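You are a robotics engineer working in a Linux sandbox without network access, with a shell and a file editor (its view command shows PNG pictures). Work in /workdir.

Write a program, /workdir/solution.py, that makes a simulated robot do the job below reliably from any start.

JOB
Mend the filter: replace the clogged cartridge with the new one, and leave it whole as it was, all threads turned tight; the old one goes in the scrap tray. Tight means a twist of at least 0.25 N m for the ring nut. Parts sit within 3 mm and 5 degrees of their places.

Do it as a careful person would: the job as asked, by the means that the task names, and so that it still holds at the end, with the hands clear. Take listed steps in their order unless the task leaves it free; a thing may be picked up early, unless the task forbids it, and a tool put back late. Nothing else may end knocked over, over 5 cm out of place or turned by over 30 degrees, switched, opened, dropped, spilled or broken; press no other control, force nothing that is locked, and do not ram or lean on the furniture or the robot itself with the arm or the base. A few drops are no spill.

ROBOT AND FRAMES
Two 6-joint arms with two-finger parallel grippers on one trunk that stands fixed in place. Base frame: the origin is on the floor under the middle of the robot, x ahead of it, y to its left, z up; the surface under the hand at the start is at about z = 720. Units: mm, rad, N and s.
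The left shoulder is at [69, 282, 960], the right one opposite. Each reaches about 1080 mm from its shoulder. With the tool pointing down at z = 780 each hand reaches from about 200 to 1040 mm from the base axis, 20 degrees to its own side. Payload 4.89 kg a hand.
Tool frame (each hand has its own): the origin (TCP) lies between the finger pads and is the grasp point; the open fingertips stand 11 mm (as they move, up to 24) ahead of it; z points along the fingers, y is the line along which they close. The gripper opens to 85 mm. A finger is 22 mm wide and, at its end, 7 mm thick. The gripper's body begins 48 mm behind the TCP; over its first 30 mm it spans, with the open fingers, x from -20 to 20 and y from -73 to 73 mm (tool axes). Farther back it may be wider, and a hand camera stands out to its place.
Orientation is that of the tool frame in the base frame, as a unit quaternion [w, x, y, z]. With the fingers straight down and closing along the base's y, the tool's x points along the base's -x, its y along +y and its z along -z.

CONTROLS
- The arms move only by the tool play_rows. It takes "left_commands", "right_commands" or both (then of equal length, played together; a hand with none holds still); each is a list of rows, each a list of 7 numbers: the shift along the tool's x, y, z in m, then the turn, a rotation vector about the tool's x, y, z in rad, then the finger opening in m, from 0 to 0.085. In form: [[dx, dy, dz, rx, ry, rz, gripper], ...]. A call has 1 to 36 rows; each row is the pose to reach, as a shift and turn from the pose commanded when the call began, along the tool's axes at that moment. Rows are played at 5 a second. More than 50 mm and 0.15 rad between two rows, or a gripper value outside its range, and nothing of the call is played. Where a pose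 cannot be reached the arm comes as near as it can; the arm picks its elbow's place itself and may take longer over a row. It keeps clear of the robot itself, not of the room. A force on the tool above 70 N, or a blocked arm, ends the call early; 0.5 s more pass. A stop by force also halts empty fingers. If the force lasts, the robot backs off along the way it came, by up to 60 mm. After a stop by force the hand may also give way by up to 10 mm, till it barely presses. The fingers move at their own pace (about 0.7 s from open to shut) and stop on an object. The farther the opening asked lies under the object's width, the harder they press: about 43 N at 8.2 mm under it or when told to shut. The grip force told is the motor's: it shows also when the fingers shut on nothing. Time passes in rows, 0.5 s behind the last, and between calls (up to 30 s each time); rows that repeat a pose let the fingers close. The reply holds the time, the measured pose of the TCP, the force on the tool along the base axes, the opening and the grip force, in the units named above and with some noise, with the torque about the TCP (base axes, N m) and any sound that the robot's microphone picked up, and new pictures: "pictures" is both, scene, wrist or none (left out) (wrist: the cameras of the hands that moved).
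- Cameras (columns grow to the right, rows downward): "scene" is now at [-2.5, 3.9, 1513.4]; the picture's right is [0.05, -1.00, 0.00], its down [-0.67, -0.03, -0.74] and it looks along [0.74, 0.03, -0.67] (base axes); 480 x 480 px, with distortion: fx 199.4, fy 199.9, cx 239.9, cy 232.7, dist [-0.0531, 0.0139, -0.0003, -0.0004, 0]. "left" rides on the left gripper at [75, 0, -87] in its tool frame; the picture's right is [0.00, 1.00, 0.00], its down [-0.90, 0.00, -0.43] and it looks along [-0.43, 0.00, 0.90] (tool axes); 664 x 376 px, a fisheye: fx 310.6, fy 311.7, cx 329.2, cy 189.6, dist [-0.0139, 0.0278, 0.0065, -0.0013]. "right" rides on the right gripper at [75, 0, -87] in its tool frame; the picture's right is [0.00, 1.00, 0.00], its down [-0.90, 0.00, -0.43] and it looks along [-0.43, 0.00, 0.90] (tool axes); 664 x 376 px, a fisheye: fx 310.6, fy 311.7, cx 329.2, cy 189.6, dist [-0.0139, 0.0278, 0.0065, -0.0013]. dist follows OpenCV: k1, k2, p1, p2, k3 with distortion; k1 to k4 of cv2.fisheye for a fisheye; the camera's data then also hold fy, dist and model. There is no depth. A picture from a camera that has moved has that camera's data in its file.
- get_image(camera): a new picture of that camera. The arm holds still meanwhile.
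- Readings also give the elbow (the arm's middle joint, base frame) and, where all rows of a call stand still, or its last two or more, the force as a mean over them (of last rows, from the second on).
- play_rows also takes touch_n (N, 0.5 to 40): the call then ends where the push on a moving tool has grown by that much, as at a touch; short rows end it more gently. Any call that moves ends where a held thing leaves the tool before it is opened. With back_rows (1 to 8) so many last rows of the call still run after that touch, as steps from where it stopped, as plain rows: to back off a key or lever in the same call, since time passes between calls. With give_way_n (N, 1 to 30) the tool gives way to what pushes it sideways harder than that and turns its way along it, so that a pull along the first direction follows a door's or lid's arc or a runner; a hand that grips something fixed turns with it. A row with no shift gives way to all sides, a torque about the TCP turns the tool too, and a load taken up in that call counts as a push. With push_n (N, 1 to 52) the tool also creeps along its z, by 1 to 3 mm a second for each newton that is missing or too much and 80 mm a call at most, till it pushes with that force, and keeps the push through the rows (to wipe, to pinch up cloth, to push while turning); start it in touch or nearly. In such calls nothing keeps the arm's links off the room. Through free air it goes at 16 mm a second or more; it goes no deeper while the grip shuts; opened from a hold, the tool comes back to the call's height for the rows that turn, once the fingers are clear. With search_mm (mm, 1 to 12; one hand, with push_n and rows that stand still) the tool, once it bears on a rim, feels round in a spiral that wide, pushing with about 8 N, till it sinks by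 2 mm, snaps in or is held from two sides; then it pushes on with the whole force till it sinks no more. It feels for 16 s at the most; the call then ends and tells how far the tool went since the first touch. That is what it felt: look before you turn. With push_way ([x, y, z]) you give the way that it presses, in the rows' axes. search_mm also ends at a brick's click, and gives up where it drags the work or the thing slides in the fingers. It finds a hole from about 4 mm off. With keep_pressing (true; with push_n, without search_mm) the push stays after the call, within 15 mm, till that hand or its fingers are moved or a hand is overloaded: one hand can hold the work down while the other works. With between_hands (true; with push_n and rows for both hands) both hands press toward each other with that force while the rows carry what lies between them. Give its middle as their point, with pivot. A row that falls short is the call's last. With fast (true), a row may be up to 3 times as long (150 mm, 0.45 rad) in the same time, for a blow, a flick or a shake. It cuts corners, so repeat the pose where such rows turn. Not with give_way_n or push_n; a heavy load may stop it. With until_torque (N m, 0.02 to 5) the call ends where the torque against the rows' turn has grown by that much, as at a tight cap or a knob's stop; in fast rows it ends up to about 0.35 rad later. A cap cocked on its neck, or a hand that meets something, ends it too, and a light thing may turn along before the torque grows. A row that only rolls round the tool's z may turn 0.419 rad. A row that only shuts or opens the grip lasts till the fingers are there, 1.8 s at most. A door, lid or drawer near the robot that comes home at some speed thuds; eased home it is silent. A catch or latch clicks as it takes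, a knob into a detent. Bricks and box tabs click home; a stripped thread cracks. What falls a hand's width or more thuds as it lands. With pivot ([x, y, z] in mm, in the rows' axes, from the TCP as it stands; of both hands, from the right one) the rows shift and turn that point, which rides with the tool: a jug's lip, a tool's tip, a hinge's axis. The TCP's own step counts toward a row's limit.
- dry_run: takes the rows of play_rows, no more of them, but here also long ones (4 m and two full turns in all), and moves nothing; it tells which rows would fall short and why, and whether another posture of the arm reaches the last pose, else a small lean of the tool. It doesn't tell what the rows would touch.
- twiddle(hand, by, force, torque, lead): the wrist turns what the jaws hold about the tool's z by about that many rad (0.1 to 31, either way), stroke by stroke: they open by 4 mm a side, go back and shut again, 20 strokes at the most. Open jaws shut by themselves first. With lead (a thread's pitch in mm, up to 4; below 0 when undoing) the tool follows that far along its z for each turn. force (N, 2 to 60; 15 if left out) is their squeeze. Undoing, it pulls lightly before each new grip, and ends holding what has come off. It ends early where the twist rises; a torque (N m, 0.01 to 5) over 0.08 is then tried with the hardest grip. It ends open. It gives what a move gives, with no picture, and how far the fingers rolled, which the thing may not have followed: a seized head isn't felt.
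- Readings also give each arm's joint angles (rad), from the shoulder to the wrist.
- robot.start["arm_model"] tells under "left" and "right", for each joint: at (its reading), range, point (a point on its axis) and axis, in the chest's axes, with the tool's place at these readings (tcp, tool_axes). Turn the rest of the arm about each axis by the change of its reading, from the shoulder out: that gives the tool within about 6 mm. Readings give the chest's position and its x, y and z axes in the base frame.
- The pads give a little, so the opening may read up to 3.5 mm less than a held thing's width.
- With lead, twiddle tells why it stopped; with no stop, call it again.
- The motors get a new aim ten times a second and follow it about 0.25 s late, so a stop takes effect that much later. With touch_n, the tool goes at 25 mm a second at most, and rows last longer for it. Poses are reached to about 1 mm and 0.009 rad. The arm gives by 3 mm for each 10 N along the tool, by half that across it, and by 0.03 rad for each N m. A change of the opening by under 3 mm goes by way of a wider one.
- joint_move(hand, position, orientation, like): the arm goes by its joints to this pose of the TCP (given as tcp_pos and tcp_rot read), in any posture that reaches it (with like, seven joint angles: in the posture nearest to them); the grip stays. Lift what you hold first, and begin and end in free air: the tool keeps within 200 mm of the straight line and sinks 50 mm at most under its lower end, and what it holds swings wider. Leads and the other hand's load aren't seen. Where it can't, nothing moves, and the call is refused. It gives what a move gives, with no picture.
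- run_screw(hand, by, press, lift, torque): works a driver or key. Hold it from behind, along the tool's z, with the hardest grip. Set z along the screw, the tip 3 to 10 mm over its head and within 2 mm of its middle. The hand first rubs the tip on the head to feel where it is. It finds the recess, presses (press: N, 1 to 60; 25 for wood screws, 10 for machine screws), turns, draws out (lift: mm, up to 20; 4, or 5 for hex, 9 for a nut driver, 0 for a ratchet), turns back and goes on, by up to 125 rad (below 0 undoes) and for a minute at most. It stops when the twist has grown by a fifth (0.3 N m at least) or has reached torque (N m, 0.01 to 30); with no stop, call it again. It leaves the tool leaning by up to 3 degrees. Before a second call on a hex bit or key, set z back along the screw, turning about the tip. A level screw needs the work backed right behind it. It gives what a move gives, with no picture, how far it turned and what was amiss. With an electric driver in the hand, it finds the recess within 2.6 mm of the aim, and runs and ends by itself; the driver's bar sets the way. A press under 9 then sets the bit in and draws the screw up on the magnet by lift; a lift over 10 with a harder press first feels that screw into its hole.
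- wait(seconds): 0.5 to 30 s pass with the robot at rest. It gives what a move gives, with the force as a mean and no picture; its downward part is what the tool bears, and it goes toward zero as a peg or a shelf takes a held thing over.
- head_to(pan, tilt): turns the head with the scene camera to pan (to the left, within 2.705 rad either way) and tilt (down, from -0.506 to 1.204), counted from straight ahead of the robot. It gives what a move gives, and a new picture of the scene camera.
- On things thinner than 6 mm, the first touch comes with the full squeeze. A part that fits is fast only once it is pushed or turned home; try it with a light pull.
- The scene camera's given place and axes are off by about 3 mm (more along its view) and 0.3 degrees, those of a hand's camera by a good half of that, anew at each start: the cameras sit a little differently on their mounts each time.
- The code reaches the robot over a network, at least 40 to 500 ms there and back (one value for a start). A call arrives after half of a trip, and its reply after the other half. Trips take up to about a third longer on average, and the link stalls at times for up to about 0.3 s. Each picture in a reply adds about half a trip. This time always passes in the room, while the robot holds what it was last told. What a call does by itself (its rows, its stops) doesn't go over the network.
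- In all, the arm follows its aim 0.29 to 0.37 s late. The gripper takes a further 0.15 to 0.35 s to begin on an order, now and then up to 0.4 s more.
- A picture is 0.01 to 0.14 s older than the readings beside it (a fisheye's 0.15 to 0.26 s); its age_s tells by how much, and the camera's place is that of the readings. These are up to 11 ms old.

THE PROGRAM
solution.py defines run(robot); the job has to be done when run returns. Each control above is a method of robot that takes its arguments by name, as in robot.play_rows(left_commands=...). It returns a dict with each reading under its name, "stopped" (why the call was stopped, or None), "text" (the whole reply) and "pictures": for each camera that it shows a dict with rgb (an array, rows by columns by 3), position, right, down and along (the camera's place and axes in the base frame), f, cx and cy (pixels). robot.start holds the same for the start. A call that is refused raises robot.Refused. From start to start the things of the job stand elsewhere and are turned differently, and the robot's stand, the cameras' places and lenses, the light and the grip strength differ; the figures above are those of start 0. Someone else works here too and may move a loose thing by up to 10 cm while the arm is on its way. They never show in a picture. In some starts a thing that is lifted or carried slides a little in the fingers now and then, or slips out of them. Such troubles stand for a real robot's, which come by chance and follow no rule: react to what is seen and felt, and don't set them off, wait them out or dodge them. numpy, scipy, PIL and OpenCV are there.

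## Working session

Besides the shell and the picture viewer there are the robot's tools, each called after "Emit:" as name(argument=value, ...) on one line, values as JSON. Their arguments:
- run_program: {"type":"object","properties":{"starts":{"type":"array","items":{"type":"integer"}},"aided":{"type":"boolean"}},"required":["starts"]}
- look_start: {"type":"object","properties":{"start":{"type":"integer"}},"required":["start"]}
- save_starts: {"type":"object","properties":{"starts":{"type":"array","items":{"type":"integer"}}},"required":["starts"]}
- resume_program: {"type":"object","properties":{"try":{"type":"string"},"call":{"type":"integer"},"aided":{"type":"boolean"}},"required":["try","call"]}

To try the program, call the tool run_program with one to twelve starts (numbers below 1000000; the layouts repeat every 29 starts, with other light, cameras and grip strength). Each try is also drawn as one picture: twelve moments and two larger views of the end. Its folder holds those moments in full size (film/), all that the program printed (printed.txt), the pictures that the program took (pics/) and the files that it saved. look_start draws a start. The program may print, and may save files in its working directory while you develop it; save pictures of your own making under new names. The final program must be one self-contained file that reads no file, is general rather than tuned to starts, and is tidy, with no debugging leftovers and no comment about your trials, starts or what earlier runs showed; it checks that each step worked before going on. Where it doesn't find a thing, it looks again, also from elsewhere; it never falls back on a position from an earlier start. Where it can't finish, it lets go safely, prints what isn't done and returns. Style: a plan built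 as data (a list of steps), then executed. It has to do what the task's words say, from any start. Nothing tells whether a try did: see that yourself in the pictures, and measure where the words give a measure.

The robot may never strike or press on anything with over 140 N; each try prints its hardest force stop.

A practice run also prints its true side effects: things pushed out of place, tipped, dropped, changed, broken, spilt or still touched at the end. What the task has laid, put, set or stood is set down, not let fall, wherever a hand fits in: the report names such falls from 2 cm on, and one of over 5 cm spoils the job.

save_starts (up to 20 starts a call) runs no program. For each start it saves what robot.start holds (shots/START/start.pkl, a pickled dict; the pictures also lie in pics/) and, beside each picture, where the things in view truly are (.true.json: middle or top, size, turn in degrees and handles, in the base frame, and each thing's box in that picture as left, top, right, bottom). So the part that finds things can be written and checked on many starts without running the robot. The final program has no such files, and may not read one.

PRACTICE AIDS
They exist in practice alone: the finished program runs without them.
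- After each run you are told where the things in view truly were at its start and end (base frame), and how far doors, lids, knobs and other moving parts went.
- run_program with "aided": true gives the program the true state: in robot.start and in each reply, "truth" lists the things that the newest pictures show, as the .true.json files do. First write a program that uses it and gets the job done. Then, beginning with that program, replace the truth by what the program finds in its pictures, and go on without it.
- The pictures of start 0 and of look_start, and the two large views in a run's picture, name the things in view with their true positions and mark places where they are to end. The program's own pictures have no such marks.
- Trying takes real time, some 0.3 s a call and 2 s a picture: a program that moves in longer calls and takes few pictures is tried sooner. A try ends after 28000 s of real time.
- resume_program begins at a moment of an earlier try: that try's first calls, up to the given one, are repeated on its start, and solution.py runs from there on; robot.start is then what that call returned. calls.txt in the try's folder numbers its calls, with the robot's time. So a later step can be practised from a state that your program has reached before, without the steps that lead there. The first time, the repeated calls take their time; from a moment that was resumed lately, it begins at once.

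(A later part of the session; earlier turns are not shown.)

```bash
cd /workdir && grep -v -E "stroke" runs/014_start9/log.txt | cut -c1-200 | awk '/STEP push/{f=1} f' | head -84; echo; grep -E "FIT|STEP|HOVER|feel|is_free" runs/014_start9/log.txt | cut -c1-150 | head -30
```

```text
STEP push the new cartridge home errs (-0.4,-0.3,0.0) (2.1,3.5,-0.2) turned 0.00
100 [295] r use/rest (428.0,-427.4,998.1) (0.00,0.00,-0.00) F(0.4,-0.4,-0.1) Mz -0.02 op 85.2 0.0 
101 [297] l inspect/look_from (441.6,226.7,893.5) (0.00,0.00,0.00) F(-0.5,-0.3,-0.3) Mz -0.02 op 85.1 0.0 
102 [300] l inspect/look_from (442.2,309.9,898.2) (0.00,0.00,0.00) F(0.3,0.3,0.0) Mz 0.0 op 85.1 0.0 
    FIT new cartridge 2 0.76 (456.75,268.25,732.75,-2.11,0.00) err (-1.2,0.4,-1.2)
103 [302] l free_spot/look_from (470.5,171.2,957.8) (0.00,0.00,0.00) F(0.1,-0.2,0.2) Mz -0.02 op 85.1 0.1 
104 [305] l inspect/look_from (442.2,228.9,895.4) (0.00,0.00,0.00) F(0.0,0.1,0.2) Mz 0.0 op 85.1 0.0 
105 [307] l inspect/look_from (444.1,305.5,896.5) (0.00,0.00,0.00) F(0.4,-0.8,-0.9) Mz 0.01 op 85.1 0.1 
    FIT new cartridge 2 0.77 (456.50,268.25,733.75,-2.12,0.00) err (-1.4,0.4,-0.2)
106 [312] l take_lying/take (448.4,265.8,804.0) (1.02,-0.00,-0.21) F(0.0,0.2,0.1) Mz 0.0 op 43.2 0.2 
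       CHANGED new cartridge [461.0, 273.0, 734.0] [446.0, 213.0, 734.0] 5.0 90
    HOVER new cartridge 0.00 (-3.0,-3.0)
SETBACK Setback('the new cartridge is no longer where it was')
107 [314] l attempt/let_go (448.5,264.5,893.5) (1.02,-0.00,-0.21) F(0.3,-0.5,-0.6) Mz 0.02 op 58.3 0.1 
108 [318] l inspect/look_from (440.1,228.3,895.2) (-0.00,-0.00,-0.00) F(0.6,-0.7,0.2) Mz 0.01 op 85.5 0.0 
109 [320] l inspect/look_from (441.3,309.1,894.0) (-0.00,0.01,0.00) F(0.0,-0.3,-0.2) Mz -0.01 op 85.5 0.0 
    FIT new cartridge 2 0.82 (446.00,208.00,730.75,-1.48,0.00) err (-0.5,1.0,-3.2)
110 [323] l inspect/look_from (432.9,167.1,895.8) (-0.00,-0.00,0.00) F(-1.1,-0.2,0.4) Mz -0.02 op 85.5 0.1 
111 [325] l inspect/look_from (430.2,246.4,894.9) (0.01,-0.00,-0.00) F(-0.3,0.9,0.1) Mz -0.01 op 85.5 0.1 
    FIT new cartridge 2 0.83 (445.75,207.50,731.75,-1.48,0.00) err (-0.8,0.5,-2.2)
112 [328] l free_spot/look_from (471.7,171.6,961.4) (-0.00,-0.00,-0.00) F(-0.1,0.2,-0.3) Mz -0.01 op 85.5 0.1 
113 [330] l inspect/look_from (430.8,166.2,897.3) (-0.00,0.01,-0.00) F(0.4,0.3,-0.9) Mz -0.02 op 85.5 0.2 
114 [332] l inspect/look_from (430.6,248.6,893.9) (-0.00,-0.00,0.01) F(-0.1,-0.1,-0.5) Mz -0.01 op 85.5 0.0 
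    FIT new cartridge 2 0.82 (446.25,207.50,730.25,-1.49,0.00) err (-0.2,0.5,-3.8)
115 [338] l take_lying/take (440.0,210.8,803.2) (-1.49,0.00,0.24) F(-0.2,-0.1,0.1) Mz 0.0 op 42.7 0.1 
    HOVER new cartridge 0.88 (0.0,-3.0)
116 [339] l take/settle (442.8,211.2,804.3) (-1.49,0.00,0.25) F(-0.2,0.0,0.4) Mz 0.01 op 42.7 0.1 
117 [342] l take_lying/take (442.7,211.8,750.6) (-1.49,0.00,0.24) F(-0.2,0.4,0.4) Mz 0.0 op 42.7 0.0 
118 [344] l take_lying/take (442.7,211.8,750.6) (-1.49,0.00,0.24) F(-0.6,0.2,-0.3) Mz -0.02 op 27.5 29.9 
119 [346] l take_lying/take (442.5,211.1,773.6) (-1.49,0.00,0.24) F(0.1,0.0,0.0) Mz -0.03 op 27.5 30.4 
       new cartridge [446.0, 212.0, 757.0] 5.0 90 in tool (0.6,-0.6,17.0)
120 [347] l take_lying/take (441.2,210.9,838.7) (-1.49,0.00,0.24) F(0.0,-0.3,-0.4) Mz -0.01 op 27.5 30.3 
       new cartridge [445.0, 212.0, 822.0] 5.0 90 in tool (0.8,-0.3,17.1)
121 [351] l put_down/carry (497.4,136.5,853.4) (-0.00,0.00,-0.01) F(-1.3,-0.4,-0.2) Mz -0.01 op 27.5 30.4 
       new cartridge [496.0, 136.0, 836.0] 90.0 90 in tool (1.3,-0.4,17.4)
122 [353] l put_aside/put_down (496.5,135.6,778.3) (-0.00,-0.00,0.00) F(-0.9,-0.3,-0.4) Mz 0.01 op 27.5 30.3 
       new cartridge [496.0, 136.0, 761.0] 90.0 90 in tool (0.5,0.4,17.3)
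123 [355] l put_aside/put_down (495.6,135.5,750.9) (-0.00,-0.00,0.00) F(0.9,0.7,0.5) Mz -0.01 op 27.5 29.8 ['stopped in row 1 (left hand): the force on the tool changed by as much as was asked; the co
       new cartridge [495.0, 135.0, 734.0] 90.0 90 in tool (0.6,-0.5,16.9)
124 [357] l put_down/release (495.6,135.5,750.9) (-0.00,-0.00,0.00) F(-0.3,-0.3,0.7) Mz -0.04 op 50.2 0.1 
125 [359] l put_down/release (494.5,135.2,893.4) (-0.00,-0.00,0.00) F(0.5,0.1,-0.5) Mz 0.02 op 50.2 0.1 
126 [361] l inspect/look_from (479.8,94.0,895.7) (-0.00,-0.00,0.00) F(-0.1,0.4,0.3) Mz -0.02 op 85.2 0.1 
127 [364] l inspect/look_from (480.5,174.9,895.9) (0.01,0.01,0.01) F(-0.4,-1.5,0.5) Mz -0.01 op 85.2 0.0 
    FIT new cartridge 2 0.80 (499.58,135.07,730.50,0.01,0.00) err (-1.4,-1.0,-3.5)
128 [368] l fit_new_cartridge/take (517.1,135.3,801.4) (0.00,0.78,0.00) F(0.1,0.0,0.3) Mz 0.01 op 47.9 0.0 
    HOVER new cartridge 0.92 (0.0,0.0)
129 [371] l fit_new_cartridge/take (515.2,134.4,745.8) (0.01,0.78,0.00) F(0.3,-0.2,-0.5) Mz 0.0 op 47.9 0.0 
130 [374] l fit_new_cartridge/take (515.4,134.3,746.0) (0.01,0.78,0.00) F(-0.3,-0.4,0.0) Mz 0.0 op 27.2 36.4 
131 [376] l fit_new_cartridge/take (516.2,136.2,771.6) (0.01,0.78,0.00) F(-1.3,0.8,-0.3) Mz 0.0 op 27.2 36.5 
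       new cartridge [495.0, 136.0, 759.0] 90.0 90 in tool (6.1,0.0,23.9)
132 [377] l fit_new_cartridge/take (518.8,136.4,835.4) (0.01,0.79,-0.00) F(0.8,-0.7,-0.3) Mz 0.01 op 27.2 36.4 
       new cartridge [498.0, 136.0, 823.0] 90.0 90 in tool (5.9,-0.1,23.5)
133 [382] l insert/carry (618.5,35.1,877.6) (0.00,-0.78,0.00) F(-0.1,0.0,-0.9) Mz 0.03 op 27.2 36.0 
       new cartridge [631.0, 35.0, 857.0] 46.0 1 in tool (5.6,-0.1,23.4)
134 [383] l insert/settle (619.3,35.1,878.7) (-0.00,-0.79,0.00) F(0.6,0.1,-0.1) Mz -0.02 op 27.2 36.4 
       new cartridge [632.0, 35.0, 857.0] 46.0 1 in tool (6.5,-0.1,24.3)
135 [384] l fit_new_cartridge/insert (621.0,34.4,856.3) (0.00,-0.78,-0.00) F(-0.1,-0.1,-0.7) Mz -0.04 op 27.2 36.4 
       new cartridge [633.0, 34.0, 835.0] 46.0 0 in tool (6.5,-0.4,23.6)
136 [385] l insert/settle (620.4,34.9,855.9) (0.00,-0.78,-0.00) F(0.8,-0.5,-0.3) Mz -0.02 op 27.2 35.7 
       new cartridge [633.0, 35.0, 835.0] 46.0 0 in tool (5.8,0.1,23.7)
137 [387] l fit_new_cartridge/insert (620.2,35.5,839.7) (0.00,-0.78,-0.00) F(0.4,-0.4,-0.4) Mz 0.0 op 27.2 36.3 
       new cartridge [633.0, 36.0, 819.0] 46.0 0 in tool (5.6,0.5,23.7)
138 [392] l fit_new_cartridge/insert (618.9,34.8,821.4) (-0.00,-0.80,0.00) F(0.1,1.1,2.9) Mz 0.02 op 27.2 36.5 ['heard: snap', 'stopped in row 2 (left hand): it sank and bears again, or is held from t
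       new cartridge [632.0, 35.0, 801.0] 46.0 1 in tool (5.5,0.2,23.6)
139 [393] l insert/release (619.0,34.8,821.4) (-0.00,-0.80,-0.00) F(-0.1,0.7,-0.1) Mz -0.02 op 49.6 0.1 
140 [395] l insert/release (619.4,34.8,894.7) (-0.00,-0.80,-0.00) F(-0.3,-0.6,-0.1) Mz 0.03 op 49.6 0.1 
141 [398] l fit_new_cartridge/insert (632.3,35.4,875.2) (-0.00,-0.00,0.00) F(-0.6,-0.2,0.5) Mz 0.0 op 2.5 0.0 
142 [400] l fit_new_cartridge/insert (632.0,35.1,863.2) (-0.00,-0.00,0.00) F(0.2,-0.2,0.5) Mz 0.02 op 2.5 0.0 
143 [401] l fit_new_cartridge/insert (631.8,34.5,883.0) (-0.00,-0.00,0.00) F(0.4,-0.8,-0.5) Mz 0.01 op 2.5 0.1 
SETBACK Setback('the new cartridge is not home')
144 [403] l attempt/let_go (631.8,35.7,894.0) (-0.00,-0.00,0.00) F(0.3,0.5,0.0) Mz -0.01 op 17.7 0.0 
145 [406] l inspect/look_from (617.2,-5.9,895.8) (0.01,-0.00,0.00) F(0.5,0.5,-0.9) Mz 0.07 op 85.1 0.1 
146 [408] l inspect/look_from (618.0,75.7,894.5) (-0.00,0.01,-0.00) F(-0.5,0.6,0.8) Mz -0.02 op 85.1 0.1 
    FIT new cartridge 2 0.63 (632.38,35.22,801.75,0.00,1.57) err (0.4,0.2,-5.2)
147 [411] l take_standing/take (631.5,34.9,869.8) (-0.00,-0.00,0.00) F(-0.4,-0.4,-0.2) Mz 0.02 op 52.5 0.2 
    HOVER new cartridge 0.66 (3.0,0.0)
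148 [412] l take/settle (632.4,35.0,867.6) (0.01,-0.00,-0.00) F(-0.2,-0.3,0.0) Mz 0.0 op 52.5 0.1 
149 [415] l take_standing/take (632.6,34.8,813.2) (0.00,0.01,0.00) F(-0.3,0.8,0.2) Mz 0.02 op 52.5 0.0 
150 [418] l take_standing/take (632.6,34.9,813.3) (-0.00,0.01,-0.00) F(0.4,-3.7,0.1) Mz 0.04 op 27.1 36.3 
151 [420] l take_standing/take (632.4,35.8,837.3) (-0.00,0.01,-0.00) F(-0.4,-0.3,-1.3) Mz -0.05 op 27.1 36.2 ['heard: pop']
       new cartridge [632.0, 36.0, 825.0] 46.0 0 in tool (0.3,0.2,12.3)
152 [421] l take_standing/take (631.9,35.2,874.0) (-0.00,0.01,-0.00) F(0.7,-0.6,-0.2) Mz -0.03 op 27.1 35.9 
       new cartridge [631.0, 35.0, 862.0] 46.0 0 in tool (0.8,-0.2,12.0)
153 [423] l insert/carry (632.5,35.3,873.8) (0.00,-0.00,-0.00) F(-0.9,-0.2,-0.6) Mz 0.0 op 27.1 36.5 

STEP find the filter errs (0.0,0.0,0.0) (0.0,0.0,0.0) turned 19.00
    FIT dome with its ring nut 1 0.79 (633.00,30.00,769.25,0.00,1.57) err (1.0,-5.0,0.2)
    FIT dome with its ring nut 2 0.88 (634.25,31.50,769.25,0.00,1.57) err (2.2,-3.5,0.2)
    FIT dome with its ring nut 2 0.86 (631.75,35.25,769.50,0.00,1.57) err (-0.2,0.2,0.5)
STEP find the new cartridge and see that it is out of the way errs (0.0,0.0,0.0) (0.0,0.0,0.0) turned 19.00
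    FIT new cartridge 1 0.54 (707.50,-45.50,782.00,0.00,1.57) err (246.5,-318.5,42.0)
    FIT new cartridge 2 0.49 (730.25,-129.00,744.75,1.34,0.00) err (267.9,-407.8,10.8)
    FIT new cartridge 2 0.42 (732.75,-40.50,734.50,-1.29,0.00) err (270.1,-307.7,0.5)
    FIT new cartridge 1 0.74 (455.25,269.00,738.75,-2.11,0.00) err (-2.7,1.2,4.8)
    FIT new cartridge 2 0.76 (456.75,268.50,732.50,-2.09,0.00) err (-1.3,0.7,-1.5)
STEP find the scrap tray errs (0.0,0.0,0.0) (0.0,0.0,0.0) turned 19.00
STEP undo the ring nut errs (0.0,0.0,0.0) (0.0,0.0,0.0) turned 19.00
22 [62] r feel_axis/stroke (632.6,26.0,779.2) (1.45,-0.90,-0.00) F(-0.1,0.7,-1.4) Mz 0.01 op 70.5 0.1 
23 [64] r undo_nut/feel_axis (631.1,26.2,778.8) (1.45,-0.90,0.00) F(-5.0,0.1,0.9) Mz -0.02 op 55.6 22.0 
24 [68] r feel_axis/stroke (624.6,30.2,779.9) (0.35,-0.92,0.00) F(-0.2,0.0,-0.9) Mz -0.04 op 69.8 0.1 
25 [70] r undo_nut/feel_axis (623.5,31.8,780.2) (0.35,-0.92,0.01) F(-2.9,5.8,1.4) Mz 0.16 op 56.3 25.1 
60 [200] r undo_nut/nut_is_free (630.8,28.1,787.2) (1.46,-0.91,-0.01) F(5.3,3.9,-5.7) Mz -0.05 op 55.7 36.7 
61 [202] r undo_nut/nut_is_free (630.8,28.1,787.2) (1.45,-0.91,-0.01) F(2.8,1.6,3.1) Mz -0.05 op 55.7 37.2 
64 [211] r undo_nut/nut_is_free (632.0,26.8,790.3) (1.45,-0.90,-0.00) F(0.3,-1.0,0.3) Mz -0.03 op 54.8 35.0 
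65 [212] r undo_nut/nut_is_free (631.4,27.6,786.7) (1.45,-0.90,0.00) F(-3.5,-1.5,2.1) Mz 0.06 op 55.3 36.0 
STEP stand the dome and the nut aside errs (-0.4,-0.3,0.0) (2.1,3.5,-0.2) turned 0.00
    FIT dome with its ring nut 2 0.87 (632.25,35.25,776.75,0.00,1.57) err (0.2,0.2,-0.2)
    HOVER dome with its ring nut 0.98 (3.0,0.0)
    FIT dome with its ring nut 2 0.86 (471.77,-100.14,730.00,0.00,1.57) err (0.8,-0.1,1.0)
STEP lay the clogged cartridge in the scrap tray errs (-0.4,-0.3,0.0) (2.1,3.5,-0.2) turned 0.00
    FIT clogged cartridge 2 0.74 (632.63,35.47,803.50,0.00,1.57) err (0.6,0.5,-3.5)
    HOVER clogged cartridge 0.75 (-3.0,0.0)
    FIT clogged cartridge 2 0.97 (567.61,-236.07,729.75,-0.01,0.00) err (0.6,-0.0,-8.2)
STEP push the new cartridge home errs (-0.4,-0.3,0.0) (2.1,3.5,-0.2) turned 0.00
    FIT new cartridge 2 0.76 (456.75,268.25,732.75,-2.11,0.00) err (-1.2,0.4,-1.2)
```

```bash
cd /workdir; ls; ls runs | tail -5; cat dev/sol.py
```

```text
dev
m.png
m2.png
pics
runs
shots
solution.py
start0
tab.py
013_start84
013_start85
013_start96
014_start0
014_start9
"""Mend the filter: open it, swap the clogged cartridge for the new one, and close it tight.

Things are found by fitting cylinders to pictures of the hand cameras; the filter's axis and
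the seat of each part are then felt. Lengths are in mm, angles in rad, places in the base frame.
"""
from itertools import product
from typing import Callable, NamedTuple

import cv2
import numpy as np
from scipy.spatial.transform import Rotation

# Heights of the work
TABLE = 720.0
TRAY_FLOOR = TABLE + 4
SOCKET = TABLE + 46  # foot of a cartridge that is home
SEAT = TABLE + 50  # foot of the dome on the filter
NUT_DOWN = TABLE + 49.5  # middle of the nut, screwed down

# The ring nut: the dome bars a grip from above, so the hand turns it aslant, stroke by stroke
THREAD = 19.0  # turn from the thread's start to the seat
LEAD = 2.5 / (2 * np.pi)
NUT_SLANT = np.radians(52)
STROKE_LOW, STROKE_HIGH = 0.35, 1.45
NUT_OPEN, NUT_FIRM, NUT_HARD = 70, 49, 44
TIGHT = 0.5  # N m, twice what is asked

# The hands
FINGERTIP = 24.0  # ahead of the TCP, fingers shut
TRAVEL_Z = TABLE + 175
SURVEY_Z = TABLE + 240
REST = (430, 430, TABLE + 280)  # y counts toward the hand's own side, as in VIEWPOINTS
VIEWPOINTS = [(610, 160), (470, 300), (620, 380), (470, 60), (620, -60), (470, -200), (350, 300), (350, 0)]
BENCH_LOW, BENCH_HIGH = np.array([280, -540]), np.array([740, 540])
DOWNWARD = (0.0, 0.0, 0.0)
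TRIES = 5

UP = np.array([0.0, 0.0, 1.0])
TOOL_DOWN = np.diag([-1.0, 1.0, -1.0])


class Setback(Exception):
    """A step did not work out this time."""


def check(holds, trouble):
    if not holds:
        raise Setback(trouble)


# ---------------------------------------------------------------- geometry


def at(xy, z):
    xy = np.asarray(xy, float)[..., :2]
    return np.concatenate([xy, np.full_like(xy[..., :1], z)], axis=-1)


def unit(v):
    return v / (np.linalg.norm(v, axis=-1, keepdims=True) + 1e-9)


def apart(a, b):
    """Distance as seen from above."""
    return np.linalg.norm(np.asarray(a)[..., :2] - np.asarray(b)[..., :2], axis=-1)


def grid(middle, half, step):
    return np.stack(np.meshgrid(*(np.arange(m - h, m + h + 1, step) for m, h in zip(middle, half))), axis=-1)


def on_bench(places):
    return np.all((places[..., :2] > BENCH_LOW) & (places[..., :2] < BENCH_HIGH), axis=-1)


def tool_axes(angles):
    """Axes of a downward tool that is given a heading, a forward slant and a sideways lean."""
    heading, slant, lean = angles
    return Rotation.from_euler("ZYX", [heading, -slant, lean]).as_matrix() @ TOOL_DOWN


def axis_of(pose):
    """A pose is x, y, z of a cylinder's middle, then the heading and the rise of its axis."""
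    heading, rise = pose[..., 3], pose[..., 4]
    return np.stack([np.cos(rise) * np.cos(heading), np.cos(rise) * np.sin(heading), np.sin(rise)], axis=-1)


def stands(pose):
    return pose[4] > 0


# ---------------------------------------------------------------- seeing
# A colour is (warmth, redness, lightness): logarithms, counted from those of the table.


def ramp(value, zero, one):
    return np.clip((value - zero) / (one - zero), 0.0, 1.0)


def is_blue(c):
    return ramp(c[..., 0], -0.5, -1.0)


def is_grey(c):
    return ramp(c[..., 0], -0.03, -0.06) * ramp(c[..., 0], -0.21, -0.17) * ramp(c[..., 2], -1.2, -0.9)


def is_brown(c):
    return ramp(c[..., 0], 0.05, 0.15) * ramp(c[..., 1], 0.6, 0.4) * ramp(c[..., 2], -0.4, -0.7)


def is_red(c):
    return c[..., 1] > 0.45


def is_table(c):
    return (np.abs(c[..., 0]) < 0.07) & (np.abs(c[..., 2]) < 0.7)


def any_edge(inner, outer):
    return np.tanh(np.linalg.norm((inner - outer) / [0.1, 0.3, 0.35], axis=-1))


def blue_edge(inner, outer):
    return 1.5 * (is_blue(inner) - is_blue(outer))


class Part(NamedTuple):
    name: str
    radius: float  # of the cylinder by which the part is known
    length: float
    skin: Callable  # how well a colour suits that cylinder
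    edge: Callable  # how well two colours suit the sides of its outline
    rests: list  # (z, heading, rise) in which it may be found
    width: float  # where it is gripped
    height: float


SPIGOT, BODY = 12.0, 57.0
STANDING = [(z + SPIGOT + BODY / 2, 0, np.pi / 2) for z in (TABLE, TABLE + 8, TABLE + 16)]
IN_SOCKET = [(z + SPIGOT + BODY / 2, 0, np.pi / 2) for z in (SOCKET, SOCKET + 8)]
LYING = [(z + 14, k * np.pi / 12, 0) for z in (TABLE, TABLE + 9) for k in range(12)]
NUT_RESTS = [(z, 0, np.pi / 2) for z in (TABLE + 9.5, NUT_DOWN, NUT_DOWN + 8, NUT_DOWN + 16)]
DOME = Part("dome with its ring nut", 27.3, 16.0, is_blue, blue_edge, NUT_RESTS, 40.5, 84.0)
NEW = Part("new cartridge", 14.0, BODY, is_grey, any_edge, STANDING + IN_SOCKET + LYING, 28.0, SPIGOT + BODY)
OLD = NEW._replace(name="clogged cartridge", skin=is_brown)
LIKELY, SURE = 0.45, 0.5


def rim(angles, end):
    return [([np.cos(a), np.sin(a), end], [-np.sin(a), np.cos(a), 0]) for a in angles]


# Points on a unit cylinder whose end +z and side -y face the camera
OUTLINE, TANGENTS = np.array(
    rim(np.linspace(0, 2 * np.pi, 16, endpoint=False), 1)
    + rim(np.linspace(1.1 * np.pi, 1.9 * np.pi, 7), -1)
    + [([side, 0, h], [0, 0, side]) for side in (-1, 1) for h in np.linspace(-0.85, 0.85, 6)]
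).transpose(1, 0, 2)
SKIN = np.array([[np.sin(a), -np.cos(a), h] for a in (-0.7, 0, 0.7) for h in (-0.6, -0.2, 0.2, 0.6)])


class View:
    """A picture of a hand's fisheye camera."""

    def __init__(self, picture, correction):
        self.eye = np.array(picture["position"]) + correction
        self.axes = np.array([picture[k] for k in ("right", "down", "along")])
        self.focal = np.array([picture["f"], picture["fy"]])
        self.middle = np.array([picture["cx"], picture["cy"]])
        self.bend = [*picture["dist"][::-1], 1.0]
        r, g, b = cv2.split(np.log(cv2.GaussianBlur(picture["rgb"].astype(np.float32), (0, 0), 0.8) + 8))
        self.rows, self.columns = r.shape
        colours = cv2.merge([r - b, r - g, (r + g + b) / 3])
        upper = colours[: self.rows // 2, self.columns // 6 : -self.columns // 6].reshape(-1, 3)
        counts, bins = np.histogram(upper[:, 0], np.arange(-0.5, 1.0, 0.02))
        commonest = bins[np.convolve(counts, np.ones(3), "same").argmax()] + 0.01
        self.colours = colours - np.median(upper[np.abs(upper[:, 0] - commonest) < 0.05], axis=0)

    def project(self, points):
        q = (points - self.eye) @ self.axes.T
        off = np.hypot(q[..., 0], q[..., 1]) + 1e-9
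        angle = np.arctan2(off, q[..., 2])
        return q[..., :2] * (angle * np.polyval(self.bend, angle**2) / off)[..., None] * self.focal + self.middle

    def shows(self, points):
        """Whether points lie well inside the picture and clear of the fingers."""
        column, row = np.moveaxis(self.project(points), -1, 0)
        return (np.abs(column / self.columns - 0.5) < 0.42) & (row > 5) & (row < 0.62 * self.rows)

    def sample(self, points):
        """Colours at a two-dimensional array of points."""
        pixels = self.project(points).astype(np.float32)
        return cv2.remap(self.colours, pixels, None, cv2.INTER_LINEAR, borderValue=(0, 0, -3))

    def likeness(self, part, poses, reach):
        """How well the part in each pose explains the picture, its outline judged within reach."""
        middles, axes = poses[:, :3], axis_of(poses)
        sight = middles - self.eye
        axes = np.where((axes * sight).sum(axis=1, keepdims=True) > 0, -axes, axes)
        side = unit(np.cross(sight, axes))
        frames = np.stack([side * part.radius, np.cross(axes, side) * part.radius, axes * part.length / 2], axis=1)
        scores = part.skin(self.sample(middles[:, None] + SKIN @ frames)).mean(axis=1)
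        keep = scores > 0.4
        if keep.any():
            points = middles[keep, None] + OUTLINE @ frames[keep]
            outward = reach * unit(np.cross(points - self.eye, TANGENTS @ frames[keep]))
            scores[keep] *= part.edge(self.sample(points - outward), self.sample(points + outward)).mean(axis=1)
        return scores * keep


def best_of(part, poses, views, reach):
    scores = np.mean([view.likeness(part, poses, reach) for view in views], axis=0)
    return scores.max(), poses[scores.argmax()]


def refine(part, pose, views):
    """Climb to the best pose nearby; a lying cartridge's axis is made to point away from its red O-ring."""
    shifts = product((-1, 0, 1), (-1, 0, 1), (-1, 0, 1), (0,) if stands(pose) else (-0.04, 0, 0.04), (0,))
    shifts = np.array(list(shifts))
    for size, reach in ((3, 2.5), (2, 2), (2, 2), (1, 1.5), (1, 1.2), (0.5, 1.2), (0.5, 1.2), (0.25, 1.2)):
        score, pose = best_of(part, pose + size * shifts, views, reach)
    if part is NEW and not stands(pose):
        along = np.outer((-1, 1), BODY / 2 + np.arange(2, SPIGOT))[..., None]
        spigots = pose[:3] + 7 * UP + along * axis_of(pose)
        behind, ahead = np.max([view.sample(spigots)[..., 1].max(axis=1) for view in views], axis=0)
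        pose[3] = (pose[3] + np.pi * (ahead > behind) + np.pi) % (2 * np.pi) - np.pi
        score *= 0.5 + 0.5 * ramp(abs(ahead - behind), 0.03, 0.08)
    return score, pose


def fit(part, views, middle, half, socket):
    """The part's likeliest pose, in a stretch of the bench or in the filter's socket, with its score."""
    bench = grid(middle, half, 4).reshape(-1, 2)
    bench = bench[on_bench(bench)]
    guesses = []
    for rest in part.rests:
        places = grid(socket, (4, 4), 4).reshape(-1, 2) if rest in IN_SOCKET else bench
        poses = np.hstack([places, np.tile(rest, (len(places), 1))])
        poses = poses[np.all([view.shows(poses[:, :3]) for view in views], axis=0)]
        if len(poses):
            guesses.append(best_of(part, poses, views, 3))
    guesses.sort(key=lambda guess: -guess[0])
    return max((refine(part, pose, views) for _, pose in guesses[:6]), key=lambda f: f[0], default=(0, None))


def floor_plan(view, z, test):
    """Places under the camera, 4 mm apart, and a mask of those whose colour passes the test."""
    places = grid(view.eye[:2] + (60, 0), (170, 280), 4)
    points = at(places, z)
    return places, (test(view.sample(points)) & view.shows(points)).astype(np.uint8)


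def room_in(mask):
    return 4 * cv2.distanceTransform(np.pad(mask, 1), cv2.DIST_L2, 5)[1:-1, 1:-1]


def tray_in(view):
    """Middle of the red patch that is wide enough to be the tray, or None."""
    places, red = floor_plan(view, TABLE + 15, is_red)
    for contour in cv2.findContours(red, cv2.RETR_EXTERNAL, cv2.CHAIN_APPROX_SIMPLE)[0]:
        patch = cv2.fillConvexPoly(np.zeros_like(red), cv2.convexHull(contour), 1)
        if room_in(patch).max() > 36 and red[patch > 0].mean() > 0.5:
            return places[patch > 0].mean(axis=0)
    return None


# ---------------------------------------------------------------- moving


class Load(NamedTuple):
    part: Part
    foot: np.ndarray  # lower end of its axis, in the tool's frame
    axis: np.ndarray


class Arm:
    def __init__(self, robot, side):
        self.robot, self.side = robot, side
        self.own_side = 1 if side == "left" else -1
        self.camera_error = np.zeros(3)  # in the tool's frame
        self.load = None
        self.read(robot.start, 0.0)
        self.grip = min(self.opening, 85.0)

    def read(self, reply, near_heading):
        self.position, self.force, self.moment, quaternion, self.opening = (
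            np.array(reply[f"{self.side}_{name}"]) for name in ("tcp_pos", "force", "moment", "tcp_rot", "opening")
        )
        self.axes = Rotation.from_quat(np.roll(quaternion, -1)).as_matrix()
        heading, pitch, lean = Rotation.from_matrix(self.axes @ TOOL_DOWN).as_euler("ZYX")
        heading += 2 * np.pi * np.round((near_heading - heading) / (2 * np.pi))
        self.angles = np.array([heading, -pitch, lean])

    def commanded(self):
        """Where the arm is aiming: the measured place, less what it gives under a force."""
        if np.linalg.norm(self.force) < 2.5:
            return self.position
        return self.position - self.axes @ ([0.15, 0.15, 0.3] * (self.axes.T @ self.force))

    def move(self, *stops, grip=None, step=40.0, turn=0.13, look=False, **guard):
        """Set the grip, then pass through (place, angles) stops. Tells whether a guard ended the move."""
        poses = [np.r_[self.commanded(), self.angles]]
        origin, axes = poses[0][:3], self.axes
        for place, angles in stops:
            start, change = poses[-1], np.r_[place, angles] - poses[-1]
            count = int(max(np.linalg.norm(change[:3]) / step, np.linalg.norm(change[3:]) / turn)) + 1
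            poses += [start + change * (k + 1) / count for k in range(count)]
        poses += [poses[-1]] * (2 if look or "push_n" in guard else 1)
        if grip is None or grip == self.grip:
            del poses[0]
        else:
            self.grip = grip
        stopped = None
        while poses and not stopped:
            batch, poses = poses[:22], poses[22:]
            rows = [
                [*(pose[:3] - origin) @ axes / 1000, *Rotation.from_matrix(axes.T @ tool_axes(pose[3:])).as_rotvec(), self.grip / 1000]
                for pose in batch
            ]
            extra = {"pictures": "wrist"} if look and not poses else {}
            self.reply = self.robot.play_rows(**{f"{self.side}_commands": np.array(rows).tolist()}, **guard, **extra)
            self.read(self.reply, (batch[0][3] + batch[-1][3]) / 2)
            origin, axes, stopped = batch[-1][:3], tool_axes(batch[-1][3:]), self.reply["stopped"]
        if self.load and ("left the tool" in (stopped or "") or self.opening < self.load.part.width - 4):
            name, self.load = self.load.part.name, None
            raise Setback(f"the {name} slipped from the fingers")
        if not guard:
            check(not stopped, f"the {self.side} hand was stopped: {stopped}")
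            check(np.linalg.norm(self.position - origin) < 12, f"the {self.side} hand fell short")
        return bool(stopped)

    def shift(self, rise, **options):
        return self.move((self.commanded() + rise * UP, self.angles), **options)

    def travel(self, place, angles, level=TRAVEL_Z, **options):
        """Go up to the level, across, and down to the place."""
        up = (at(self.position, max(self.position[2], level)), self.angles)
        across = (at(place, max(place[2], level)), angles)
        self.move(up, across, (place, angles), **options)

    def settle(self, place, angles):
        for _ in range(3):
            if apart(self.position, place) > 0.9:
                self.move((place, angles))

    def view(self):
        return View(self.reply["pictures"][self.side], self.axes @ self.camera_error)

    def look_from(self, xy, z):
        self.travel(at(xy, z), DOWNWARD, look=True, grip=None if self.load else 85)
        return self.view()

    def viewpoints(self, *first):
< truncated lines 370-414 >
..., 110), self.axis)
            if score < LIKELY:
                return None
            if apart(pose, near) < 25:
                return pose if score > SURE else None
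            near = pose
        return None

    def find(self, arm, part):
        pose = self.inspect(arm, part, self.last_seen[part.name]) if part.name in self.last_seen else None
        for place in arm.viewpoints():
            if pose is None:
                score, guess = fit(part, [arm.look_from(place, SURVEY_Z)], place - (20, 0), (150, 240), self.axis)
                pose = self.inspect(arm, part, guess) if score > LIKELY else None
        check(pose is not None, f"the {part.name} is nowhere to be seen")
        self.last_seen[part.name] = pose[:2]
        return pose

    def find_tray(self):
        arm = self.use(self.right)
        for place in arm.viewpoints(*([] if self.tray is None else [self.tray])):
            for _ in range(3):
                seen = tray_in(arm.look_from(place + (15, 0), SURVEY_Z - 30))
                if seen is None:
                    break
                if apart(seen, place) < 20:
                    self.tray = seen
                    return
                place = seen
        raise Setback("the scrap tray is nowhere to be seen")

    def free_spot(self, arm):
        """A bare patch of the table, beside the filter on the arm's own side if there is one."""
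        wish = self.axis + (-160, 135 * arm.own_side)
        for place in arm.viewpoints(wish):
            places, bare = floor_plan(arm.look_from(place, SURVEY_Z), TABLE, is_table)
            spots = places[(room_in(bare) > 56) & (apart(places, self.axis) > 170) & (places[..., 0] > BENCH_LOW[0] + 80)]
            spots = spots[~self.in_sweep(spots)] if arm is self.left else spots
            if len(spots):
                return spots[apart(spots, wish).argmin()]
        raise Setback("there is no bare place on the table")

    def in_sweep(self, places):
        """Whether the hand that turns the nut would brush a cartridge there."""
        headings = np.linspace(STROKE_LOW, STROKE_HIGH, 8)
        offset = places[..., :2] - self.axis
        behind = -offset @ [np.cos(headings), np.sin(headings)]
        beside = np.abs(offset @ [-np.sin(headings), np.cos(headings)])
        return np.any((behind > -30) & (behind < 220) & (beside < 62 + 0.6 * np.clip(behind, 0, 50)), axis=-1)

    # Taking and putting

    def take(self, arm, part, pose, angles, along, ahead, gap):
        """Grip the part so far along from its foot, its axis so far ahead of the TCP, and lift it."""
        axis = axis_of(pose)
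        if part is DOME:
            foot = at(pose, SEAT if apart(pose, self.axis) < 10 else TABLE)
        else:
            foot = pose[:3] - (SPIGOT + BODY / 2) * axis
        if not stands(pose) and pose[2] < TABLE + part.radius + 4:
            foot[2] = TABLE + part.radius
        place = foot + along * axis - ahead * tool_axes(angles)[:, 2]
        arm.travel(place + 55 * UP, angles, grip=part.width + gap, look=True)
        nearby = pose + np.array(list(product((-3, 0, 3), (-3, 0, 3), (0,), (0,), (0,))))
        check(best_of(part, nearby, [arm.view()], 3)[0] > 0.3, f"the {part.name} is no longer where it was")
        arm.settle(place + 55 * UP, angles)
        arm.move((place, angles), touch_n=6)
        check(arm.position[2] < place[2] + 6, f"the fingers met something beside the {part.name}")
        arm.move(grip=part.width - 10)
        check(abs(arm.opening - part.width) < 3.5, f"the fingers missed the {part.name}")
        between_pads = np.array([1, 0, 1])
        arm.load = Load(part, (foot - arm.position) @ arm.axes * between_pads, axis @ arm.axes * between_pads)
        arm.shift(24, step=6)
        arm.shift(max(self.headroom - foot[2] - 24, 30), step=25)

    def take_dome(self):
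        self.take(self.right, DOME, self.find(self.right, DOME), DOWNWARD, 60, 0, 30)

    def take_standing(self, arm, pose):
        """From above; next to the dome, with the gripper's flat side toward it."""
        toward = self.axis - pose[:2]
        crowded = self.headroom > SEAT + DOME.height and apart(pose, self.axis) < 105
        self.take(arm, NEW, pose, (np.arctan2(toward[1], toward[0]) if crowded else 0.0, 0, 0), 52, 0, 24)

    def take_lying(self, arm, part, pose):
        """From above, by the nearer half, leaning away from whatever stands at the back of the bench."""
        heading = (pose[3] + np.pi / 2) % np.pi - np.pi / 2
        lean = -0.25 * np.sin(heading)
        self.take(arm, part, pose, (heading, 0, lean), 40 - 9 * np.tanh(5 * np.cos(pose[3])), 16, 15)

    def carry(self, arm, xy, floor, angles):
        """Bring the load to where its lowest point is just over the floor; returns the TCP's place on the floor."""
        place = arm.placing(xy, floor, angles)
        level = max(arm.placing(xy, self.headroom, a)[2] for a in (angles, arm.angles))
        arm.travel(at(place, level), angles, level, step=30)
        self.last_seen[arm.load.part.name] = xy
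        return place

    def put_down(self, arm, xy, floor, angles):
        place = self.carry(arm, xy, floor, angles)
        arm.move((place + 28 * UP, angles), step=25)
        check(arm.move((place - 12 * UP, angles), touch_n=3), f"the {arm.load.part.name} found no rest")
        arm.release()

    def put_aside(self, arm, spot):
        """Set the load on the table: upright if it is held so, else lying with its cap away from the robot."""
        x, _, z = arm.load.axis
        if abs(x) < 0.3:
            angles = DOWNWARD
        else:
            angles = (0.0 if x < 0 else -np.pi, max(-np.arcsin(-z), -np.pi / 4), 0.0)
        self.put_down(arm, spot, TABLE, angles)

    def insert(self, arm, floor, angles, force):
        """Push the upright load onto the filter, let go, and feel by its top whether it is home."""
        part = arm.load.part
        place = self.carry(arm, self.axis, floor, angles)
        arm.settle(at(place, arm.position[2]), angles)
        arm.move((place + 34 * UP, angles), step=15)
        arm.settle(place + 34 * UP, angles)
        arm.move((place + 17 * UP, angles), touch_n=4)
        arm.settle(at(place, arm.position[2]), angles)
        arm.move(push_n=force, search_mm=5, push_way=(-UP @ arm.axes).tolist())
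        check(arm.position[2] < place[2] + 9, f"the {part.name} did not go in")
        arm.release()
        home = floor + part.height + FINGERTIP
        arm.travel(at(self.axis, home + 16), DOWNWARD, grip=3)
        arm.move(push_n=force)
        proud = arm.position[2] - home
        arm.shift(20)
        check(abs(proud) < 2.5, f"the {part.name} is not home")

    def let_go(self):
        """After a setback: set down what is held, open the fingers and lift the hands clear."""
        for arm in (self.left, self.right):
            if arm.load:
                arm.shift(max(0, arm.placing(self.axis, self.headroom, arm.angles)[2] - arm.position[2]), step=20)
                self.put_aside(arm, self.free_spot(arm))
            elif arm.position[2] < TRAVEL_Z - 5:
                arm.move((at(arm.position, TRAVEL_Z), arm.angles), grip=min(max(arm.grip, arm.opening + 15), 85), step=20)

    # Turning the nut

    def at_nut(self, heading, turned):
        angles = (heading, NUT_SLANT, 0.0)
        height = NUT_DOWN + 3.5 + LEAD * (THREAD - np.clip(turned, 0, THREAD))
        return at(self.axis, height) - 10 * tool_axes(angles)[:, 2], angles

    def reach_nut(self):
        arm = self.use(self.right)
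        place, angles = self.at_nut(STROKE_HIGH, self.turned)
        arm.travel(at(place, TRAVEL_Z), angles, grip=NUT_OPEN + 8)
        arm.settle(at(place, TRAVEL_Z), angles)
        arm.move((place + 30 * UP, angles), step=20)
        check(not arm.move((place, angles), touch_n=8), "the fingers met something beside the nut")

    def leave_nut(self):
        self.right.move((at(self.right.position, TRAVEL_Z), self.right.angles), grip=NUT_OPEN, step=20)

    def stroke(self, end, grip, turn=0.12, **guard):
        """Swing the hand round the filter's axis; with the fingers shut, the nut goes along and is followed."""
        arm, start = self.right, self.right.angles[0]
        follows = grip < NUT_OPEN
        headings = np.linspace(start, end, int(abs(end - start) / turn) + 2)[1:]
        stopped = arm.move(*(self.at_nut(h, self.turned + follows * (start - h)) for h in headings), grip=grip, **guard)
        if follows:
            check(abs(arm.opening - 2 * DOME.radius) < 4, "the fingers missed the nut")
            self.turned += start - arm.angles[0]
        return stopped

    def feel_axis(self):
        """Each grip centres the hand on the nut; two of them fix its axis, and by that the cameras' errors."""
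        arm, ways, offsets = self.right, [], []
        for heading in (STROKE_HIGH, STROKE_LOW):
            self.stroke(heading, NUT_OPEN)
            arm.move(grip=NUT_FIRM)
            check(abs(arm.opening - 2 * DOME.radius) < 4, "the fingers missed the nut")
            ways.append(arm.axes[:2, 1])
            offsets.append(arm.axes[:2, 1] @ arm.position[:2])
        self.axis = np.linalg.solve(ways, offsets)
        for hand, seen in self.sightings.items():
            hand.camera_error = TOOL_DOWN @ np.clip(at(self.axis, NUT_DOWN) - seen, -6, 6)

    def nut_is_free(self):
        arm, z = self.right, self.right.position[2]
        arm.shift(4.5)
        rose, pull = arm.position[2] - z, -arm.force[2]
        arm.shift(-4.5)
        return rose > 2.5 and pull < 3

    def nut_is_tight(self):
        """Turn slowly with the hardest grip until the nut bears the twist."""
        arm = self.right
        self.stroke(STROKE_HIGH - 0.3, NUT_OPEN)
        arm.move(grip=NUT_HARD)
        stopped = self.stroke(STROKE_HIGH - 0.7, NUT_HARD, 0.022, until_torque=TIGHT)
        twist = arm.moment[2] + np.cross((arm.position - at(self.axis, 0)) / 1000, arm.force)[2]
        return stopped or twist > 0.7 * TIGHT

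    # The steps

    def find_filter(self):
        for arm in (self.right, self.left):
            self.sightings[arm] = self.find(self.use(arm), DOME)[:3]
        check(apart(*self.sightings.values()) < 12, "the two cameras disagree about the filter")
        self.axis = np.mean(list(self.sightings.values()), axis=0)[:2]
        self.last_seen[OLD.name] = self.axis

    def make_room(self):
        arm = self.use(self.left)
        if self.in_sweep(self.find(arm, NEW)):
            spot = self.free_spot(arm)
            pose = self.find(arm, NEW)
            if stands(pose):
                self.take_standing(arm, pose)
            else:
                self.take_lying(arm, NEW, pose)
            self.put_aside(arm, spot)
            check(not self.in_sweep(self.find(arm, NEW)), "the new cartridge is still in the way")

    def undo_nut(self):
        self.reach_nut()
        self.feel_axis()
        while self.turned > 0.5 or not self.nut_is_free():
            check(self.turned > -2 * THREAD, "the nut does not come off its thread")
            self.stroke(STROKE_LOW, NUT_OPEN)
            self.stroke(STROKE_HIGH, NUT_HARD)
        self.turned = 0.0
        self.leave_nut()

    def remove_dome(self):
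        arm = self.use(self.right)
        if apart(self.last_seen[DOME.name], self.axis) < 10:
            spot = self.free_spot(arm)
            self.take_dome()
            self.put_aside(arm, spot)
        check(apart(self.find(arm, DOME), self.axis) > 100, "the dome is not clear of the filter")
        self.headroom = TABLE + DOME.height + 18

    def scrap_old_cartridge(self):
        arm = self.use(self.right)
        pose = self.find(arm, OLD)
        if apart(pose, self.tray) > 62:
            if stands(pose):
                self.take(arm, OLD, pose, (0, NUT_SLANT, 0), 47, 14, 24)
            else:
                self.take_lying(arm, OLD, pose)
            self.find_tray()
            self.put_down(arm, self.tray, TRAY_FLOOR, (0, -0.5 if stands(pose) else 0, 0))
            pose = self.find(arm, OLD)
        self.find_tray()
        check(apart(pose, self.tray) <= 62, "the clogged cartridge is not in the tray")

    def fit_new_cartridge(self):
        arm = self.use(self.left)
        pose = self.find(arm, NEW)
        if not stands(pose):
            spot = self.free_spot(arm)
            self.take_lying(arm, NEW, self.find(arm, NEW))
            self.put_aside(arm, spot)
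            pose = self.find(arm, NEW)
        if stands(pose):
            self.take_standing(arm, pose)
            self.insert(arm, SOCKET, DOWNWARD, 22)
        else:
            check(abs(pose[3]) < 0.5, "the new cartridge rolled askew")
            self.take(arm, NEW, pose, (pose[3], -np.pi / 4, 0), 45, 18, 20)
            self.insert(arm, SOCKET, (0, np.pi / 4, 0), 22)

    def refit_dome(self):
        self.headroom = SOCKET + NEW.height + 25
        self.use(self.right)
        self.take_dome()
        self.insert(self.right, SEAT, DOWNWARD, 12)

    def tighten_nut(self):
        self.reach_nut()
        while True:
            check(self.turned < 2 * THREAD, "the nut turns without getting tight")
            self.stroke(STROKE_HIGH, NUT_OPEN)
            turn = 0.12 if self.turned < THREAD - 2.5 else 0.06
            if self.stroke(STROKE_LOW, NUT_FIRM, turn, until_torque=TIGHT / 2) and self.nut_is_tight():
                break
        self.leave_nut()
        if self.turned < THREAD - 3:
            self.undo_nut()
            self.refit_dome()
            raise Setback("the nut bound before it was down")

    def clear_hands(self):
        self.left.rest()
        self.right.rest()


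PLAN = [
    ("find the filter", Job.find_filter),
    ("find the new cartridge and see that it is out of the way", Job.make_room),
    ("find the scrap tray", Job.find_tray),
    ("undo the ring nut", Job.undo_nut),
    ("stand the dome and the nut aside", Job.remove_dome),
    ("lay the clogged cartridge in the scrap tray", Job.scrap_old_cartridge),
    ("push the new cartridge home", Job.fit_new_cartridge),
    ("put the dome and the nut back", Job.refit_dome),
    ("turn the ring nut tight", Job.tighten_nut),
    ("take the hands clear", Job.clear_hands),
]


def attempt(robot, job, name, action):
    """Carry out an action, letting go and beginning it anew after a setback. Tells whether it worked."""
    for count in range(TRIES):
        try:
            if count:
                job.let_go()
            action(job)
            return True
        except (Setback, robot.Refused) as trouble:
            print(f"{name}: {trouble}")
    return False


def run(robot):
    job = Job(robot)
    for index, (name, action) in enumerate(PLAN):
        if not attempt(robot, job, name, action):
            if attempt(robot, job, "let go", Job.let_go):
                attempt(robot, job, *PLAN[-1])
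            print("Not done:", "; ".join(name for name, _ in PLAN[index:]))
            return
    print("The filter is mended.")
```

```bash
cd /workdir; cat dev/hooks.py; cat dev/mk.sh
```

```text
# ---- dev hooks
import pickle, traceback
_run, _fit, _best_of, _attempt, _Arm_init = run, fit, best_of, attempt, Arm.__init__
_LOG = []; _DATA = []; _T = {}; _ARMS = {}; _NOW = [0]
_NAMES = ('ring nut', 'filter dome', 'clogged cartridge', 'new cartridge', 'scrap tray', 'cartridge rack')
def _log(*a): _LOG.append(' '.join(str(x) for x in a))
def _r(v, n=1): return '(' + ','.join(f'{x:.{n}f}' for x in np.atleast_1d(v)) + ')'
def _init(self, robot, side): _Arm_init(self, robot, side); _ARMS[side] = self
Arm.__init__ = _init
def fit(part, views, *a):
    s, p = _fit(part, views, *a)
    t = _T.get({DOME.name: 'ring nut'}.get(part.name, part.name)); e = ''
    if t and p is not None:
        c = np.array(t['centre'], float) + (6 * axis_of(p) if part is not DOME else 0)
        e = 'err ' + _r(p[:3] - c)
    _log('    FIT', part.name, len(views), f'{s:.2f}', _r(p, 2) if p is not None else None, e)
    return s, p
def best_of(part, poses, views, reach):
    s, p = _best_of(part, poses, views, reach)
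    if len(poses) == 9 and traceback.extract_stack()[-2].name == 'take': _log('    HOVER', part.name, f'{s:.2f}', _r(p[:2] - poses[4, :2]))
    return s, p
def attempt(robot, job, name, action):
    _log('STEP', name, 'errs', _r(job.left.camera_error), _r(job.right.camera_error), 'turned %.2f' % job.turned)
    def act(j):
        try: action(j)
        except Exception as e: _log('SETBACK', repr(e)); raise
    return _attempt(robot, job, name, act)
class _Proxy:
    def __init__(s, robot): s._r = robot; s.n = 0
    def __getattr__(s, k): return getattr(s._r, k)
    def play_rows(s, **kw):
        side = 'left' if 'left_commands' in kw else 'right'
        arm = _ARMS[side]
        asked = kw.get('pictures')
        if s.aided and arm.load and not asked: kw['pictures'] = 'wrist'
        r = s._r.play_rows(**kw); s.n += 1
        fr = [f.name for f in traceback.extract_stack()[:-1] if f.name not in ('move', 'shift', 'travel')][-2:]
        p = np.array(r[side + '_tcp_pos']); R = Rotation.from_quat(np.roll(r[side + '_tcp_rot'], -1)).as_matrix()
        a = Rotation.from_matrix(R @ TOOL_DOWN).as_euler('ZYX')
        extra = [x[:110] for x in r['text'].split('head pan, tilt')[-1].split('\n')[1:] if x.strip() and 'pics/' not in x]
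        _log(f"{s.n} [{r['time']:.0f}] {side[0]} {'/'.join(fr)}", _r(p), _r(a, 2), 'F' + _r(r[side + '_force']), 'Mz', r[side + '_moment'][2], 'op', r[side + '_opening'], r[side + '_grip_force'], extra or '')
        for t in r.get('truth') or []:
            if 'centre' in t and t['name'] in _NAMES:
                old = _T.get(t['name']); _T[t['name']] = t; c = np.array(t['centre'])
                near = np.linalg.norm(c - p) < 90
                if near and arm.load: _log('      ', t['name'], t['centre'], t['yaw'], t['tilt'], 'in tool', _r(R.T @ (c - p)))
                elif old and np.linalg.norm(c - old['centre']) > 3: _log('       CHANGED', t['name'], old['centre'], t['centre'], t['yaw'], t['tilt'])
        if asked: _DATA.append(dict(tag='/'.join(fr), cam=side, n=s.n, pic=r['pictures'].get(side), truth=r.get('truth'), err=R @ arm.camera_error))
        return r
def run(robot):
    P = _Proxy(robot); P.aided = 'truth' in robot.start
    for t in robot.start.get('truth') or []:
        if 'centre' in t: _T[t['name']] = t
    try: _run(P)
    finally:
        open('log.txt', 'w').write('\n'.join(_LOG) + '\n')
        pickle.dump(_DATA, open('data.pkl', 'wb'))
cd /workdir; cat dev/sol.py dev/hooks.py $@ > solution.py; python3 -c "import ast;ast.parse(open('solution.py').read())"
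```

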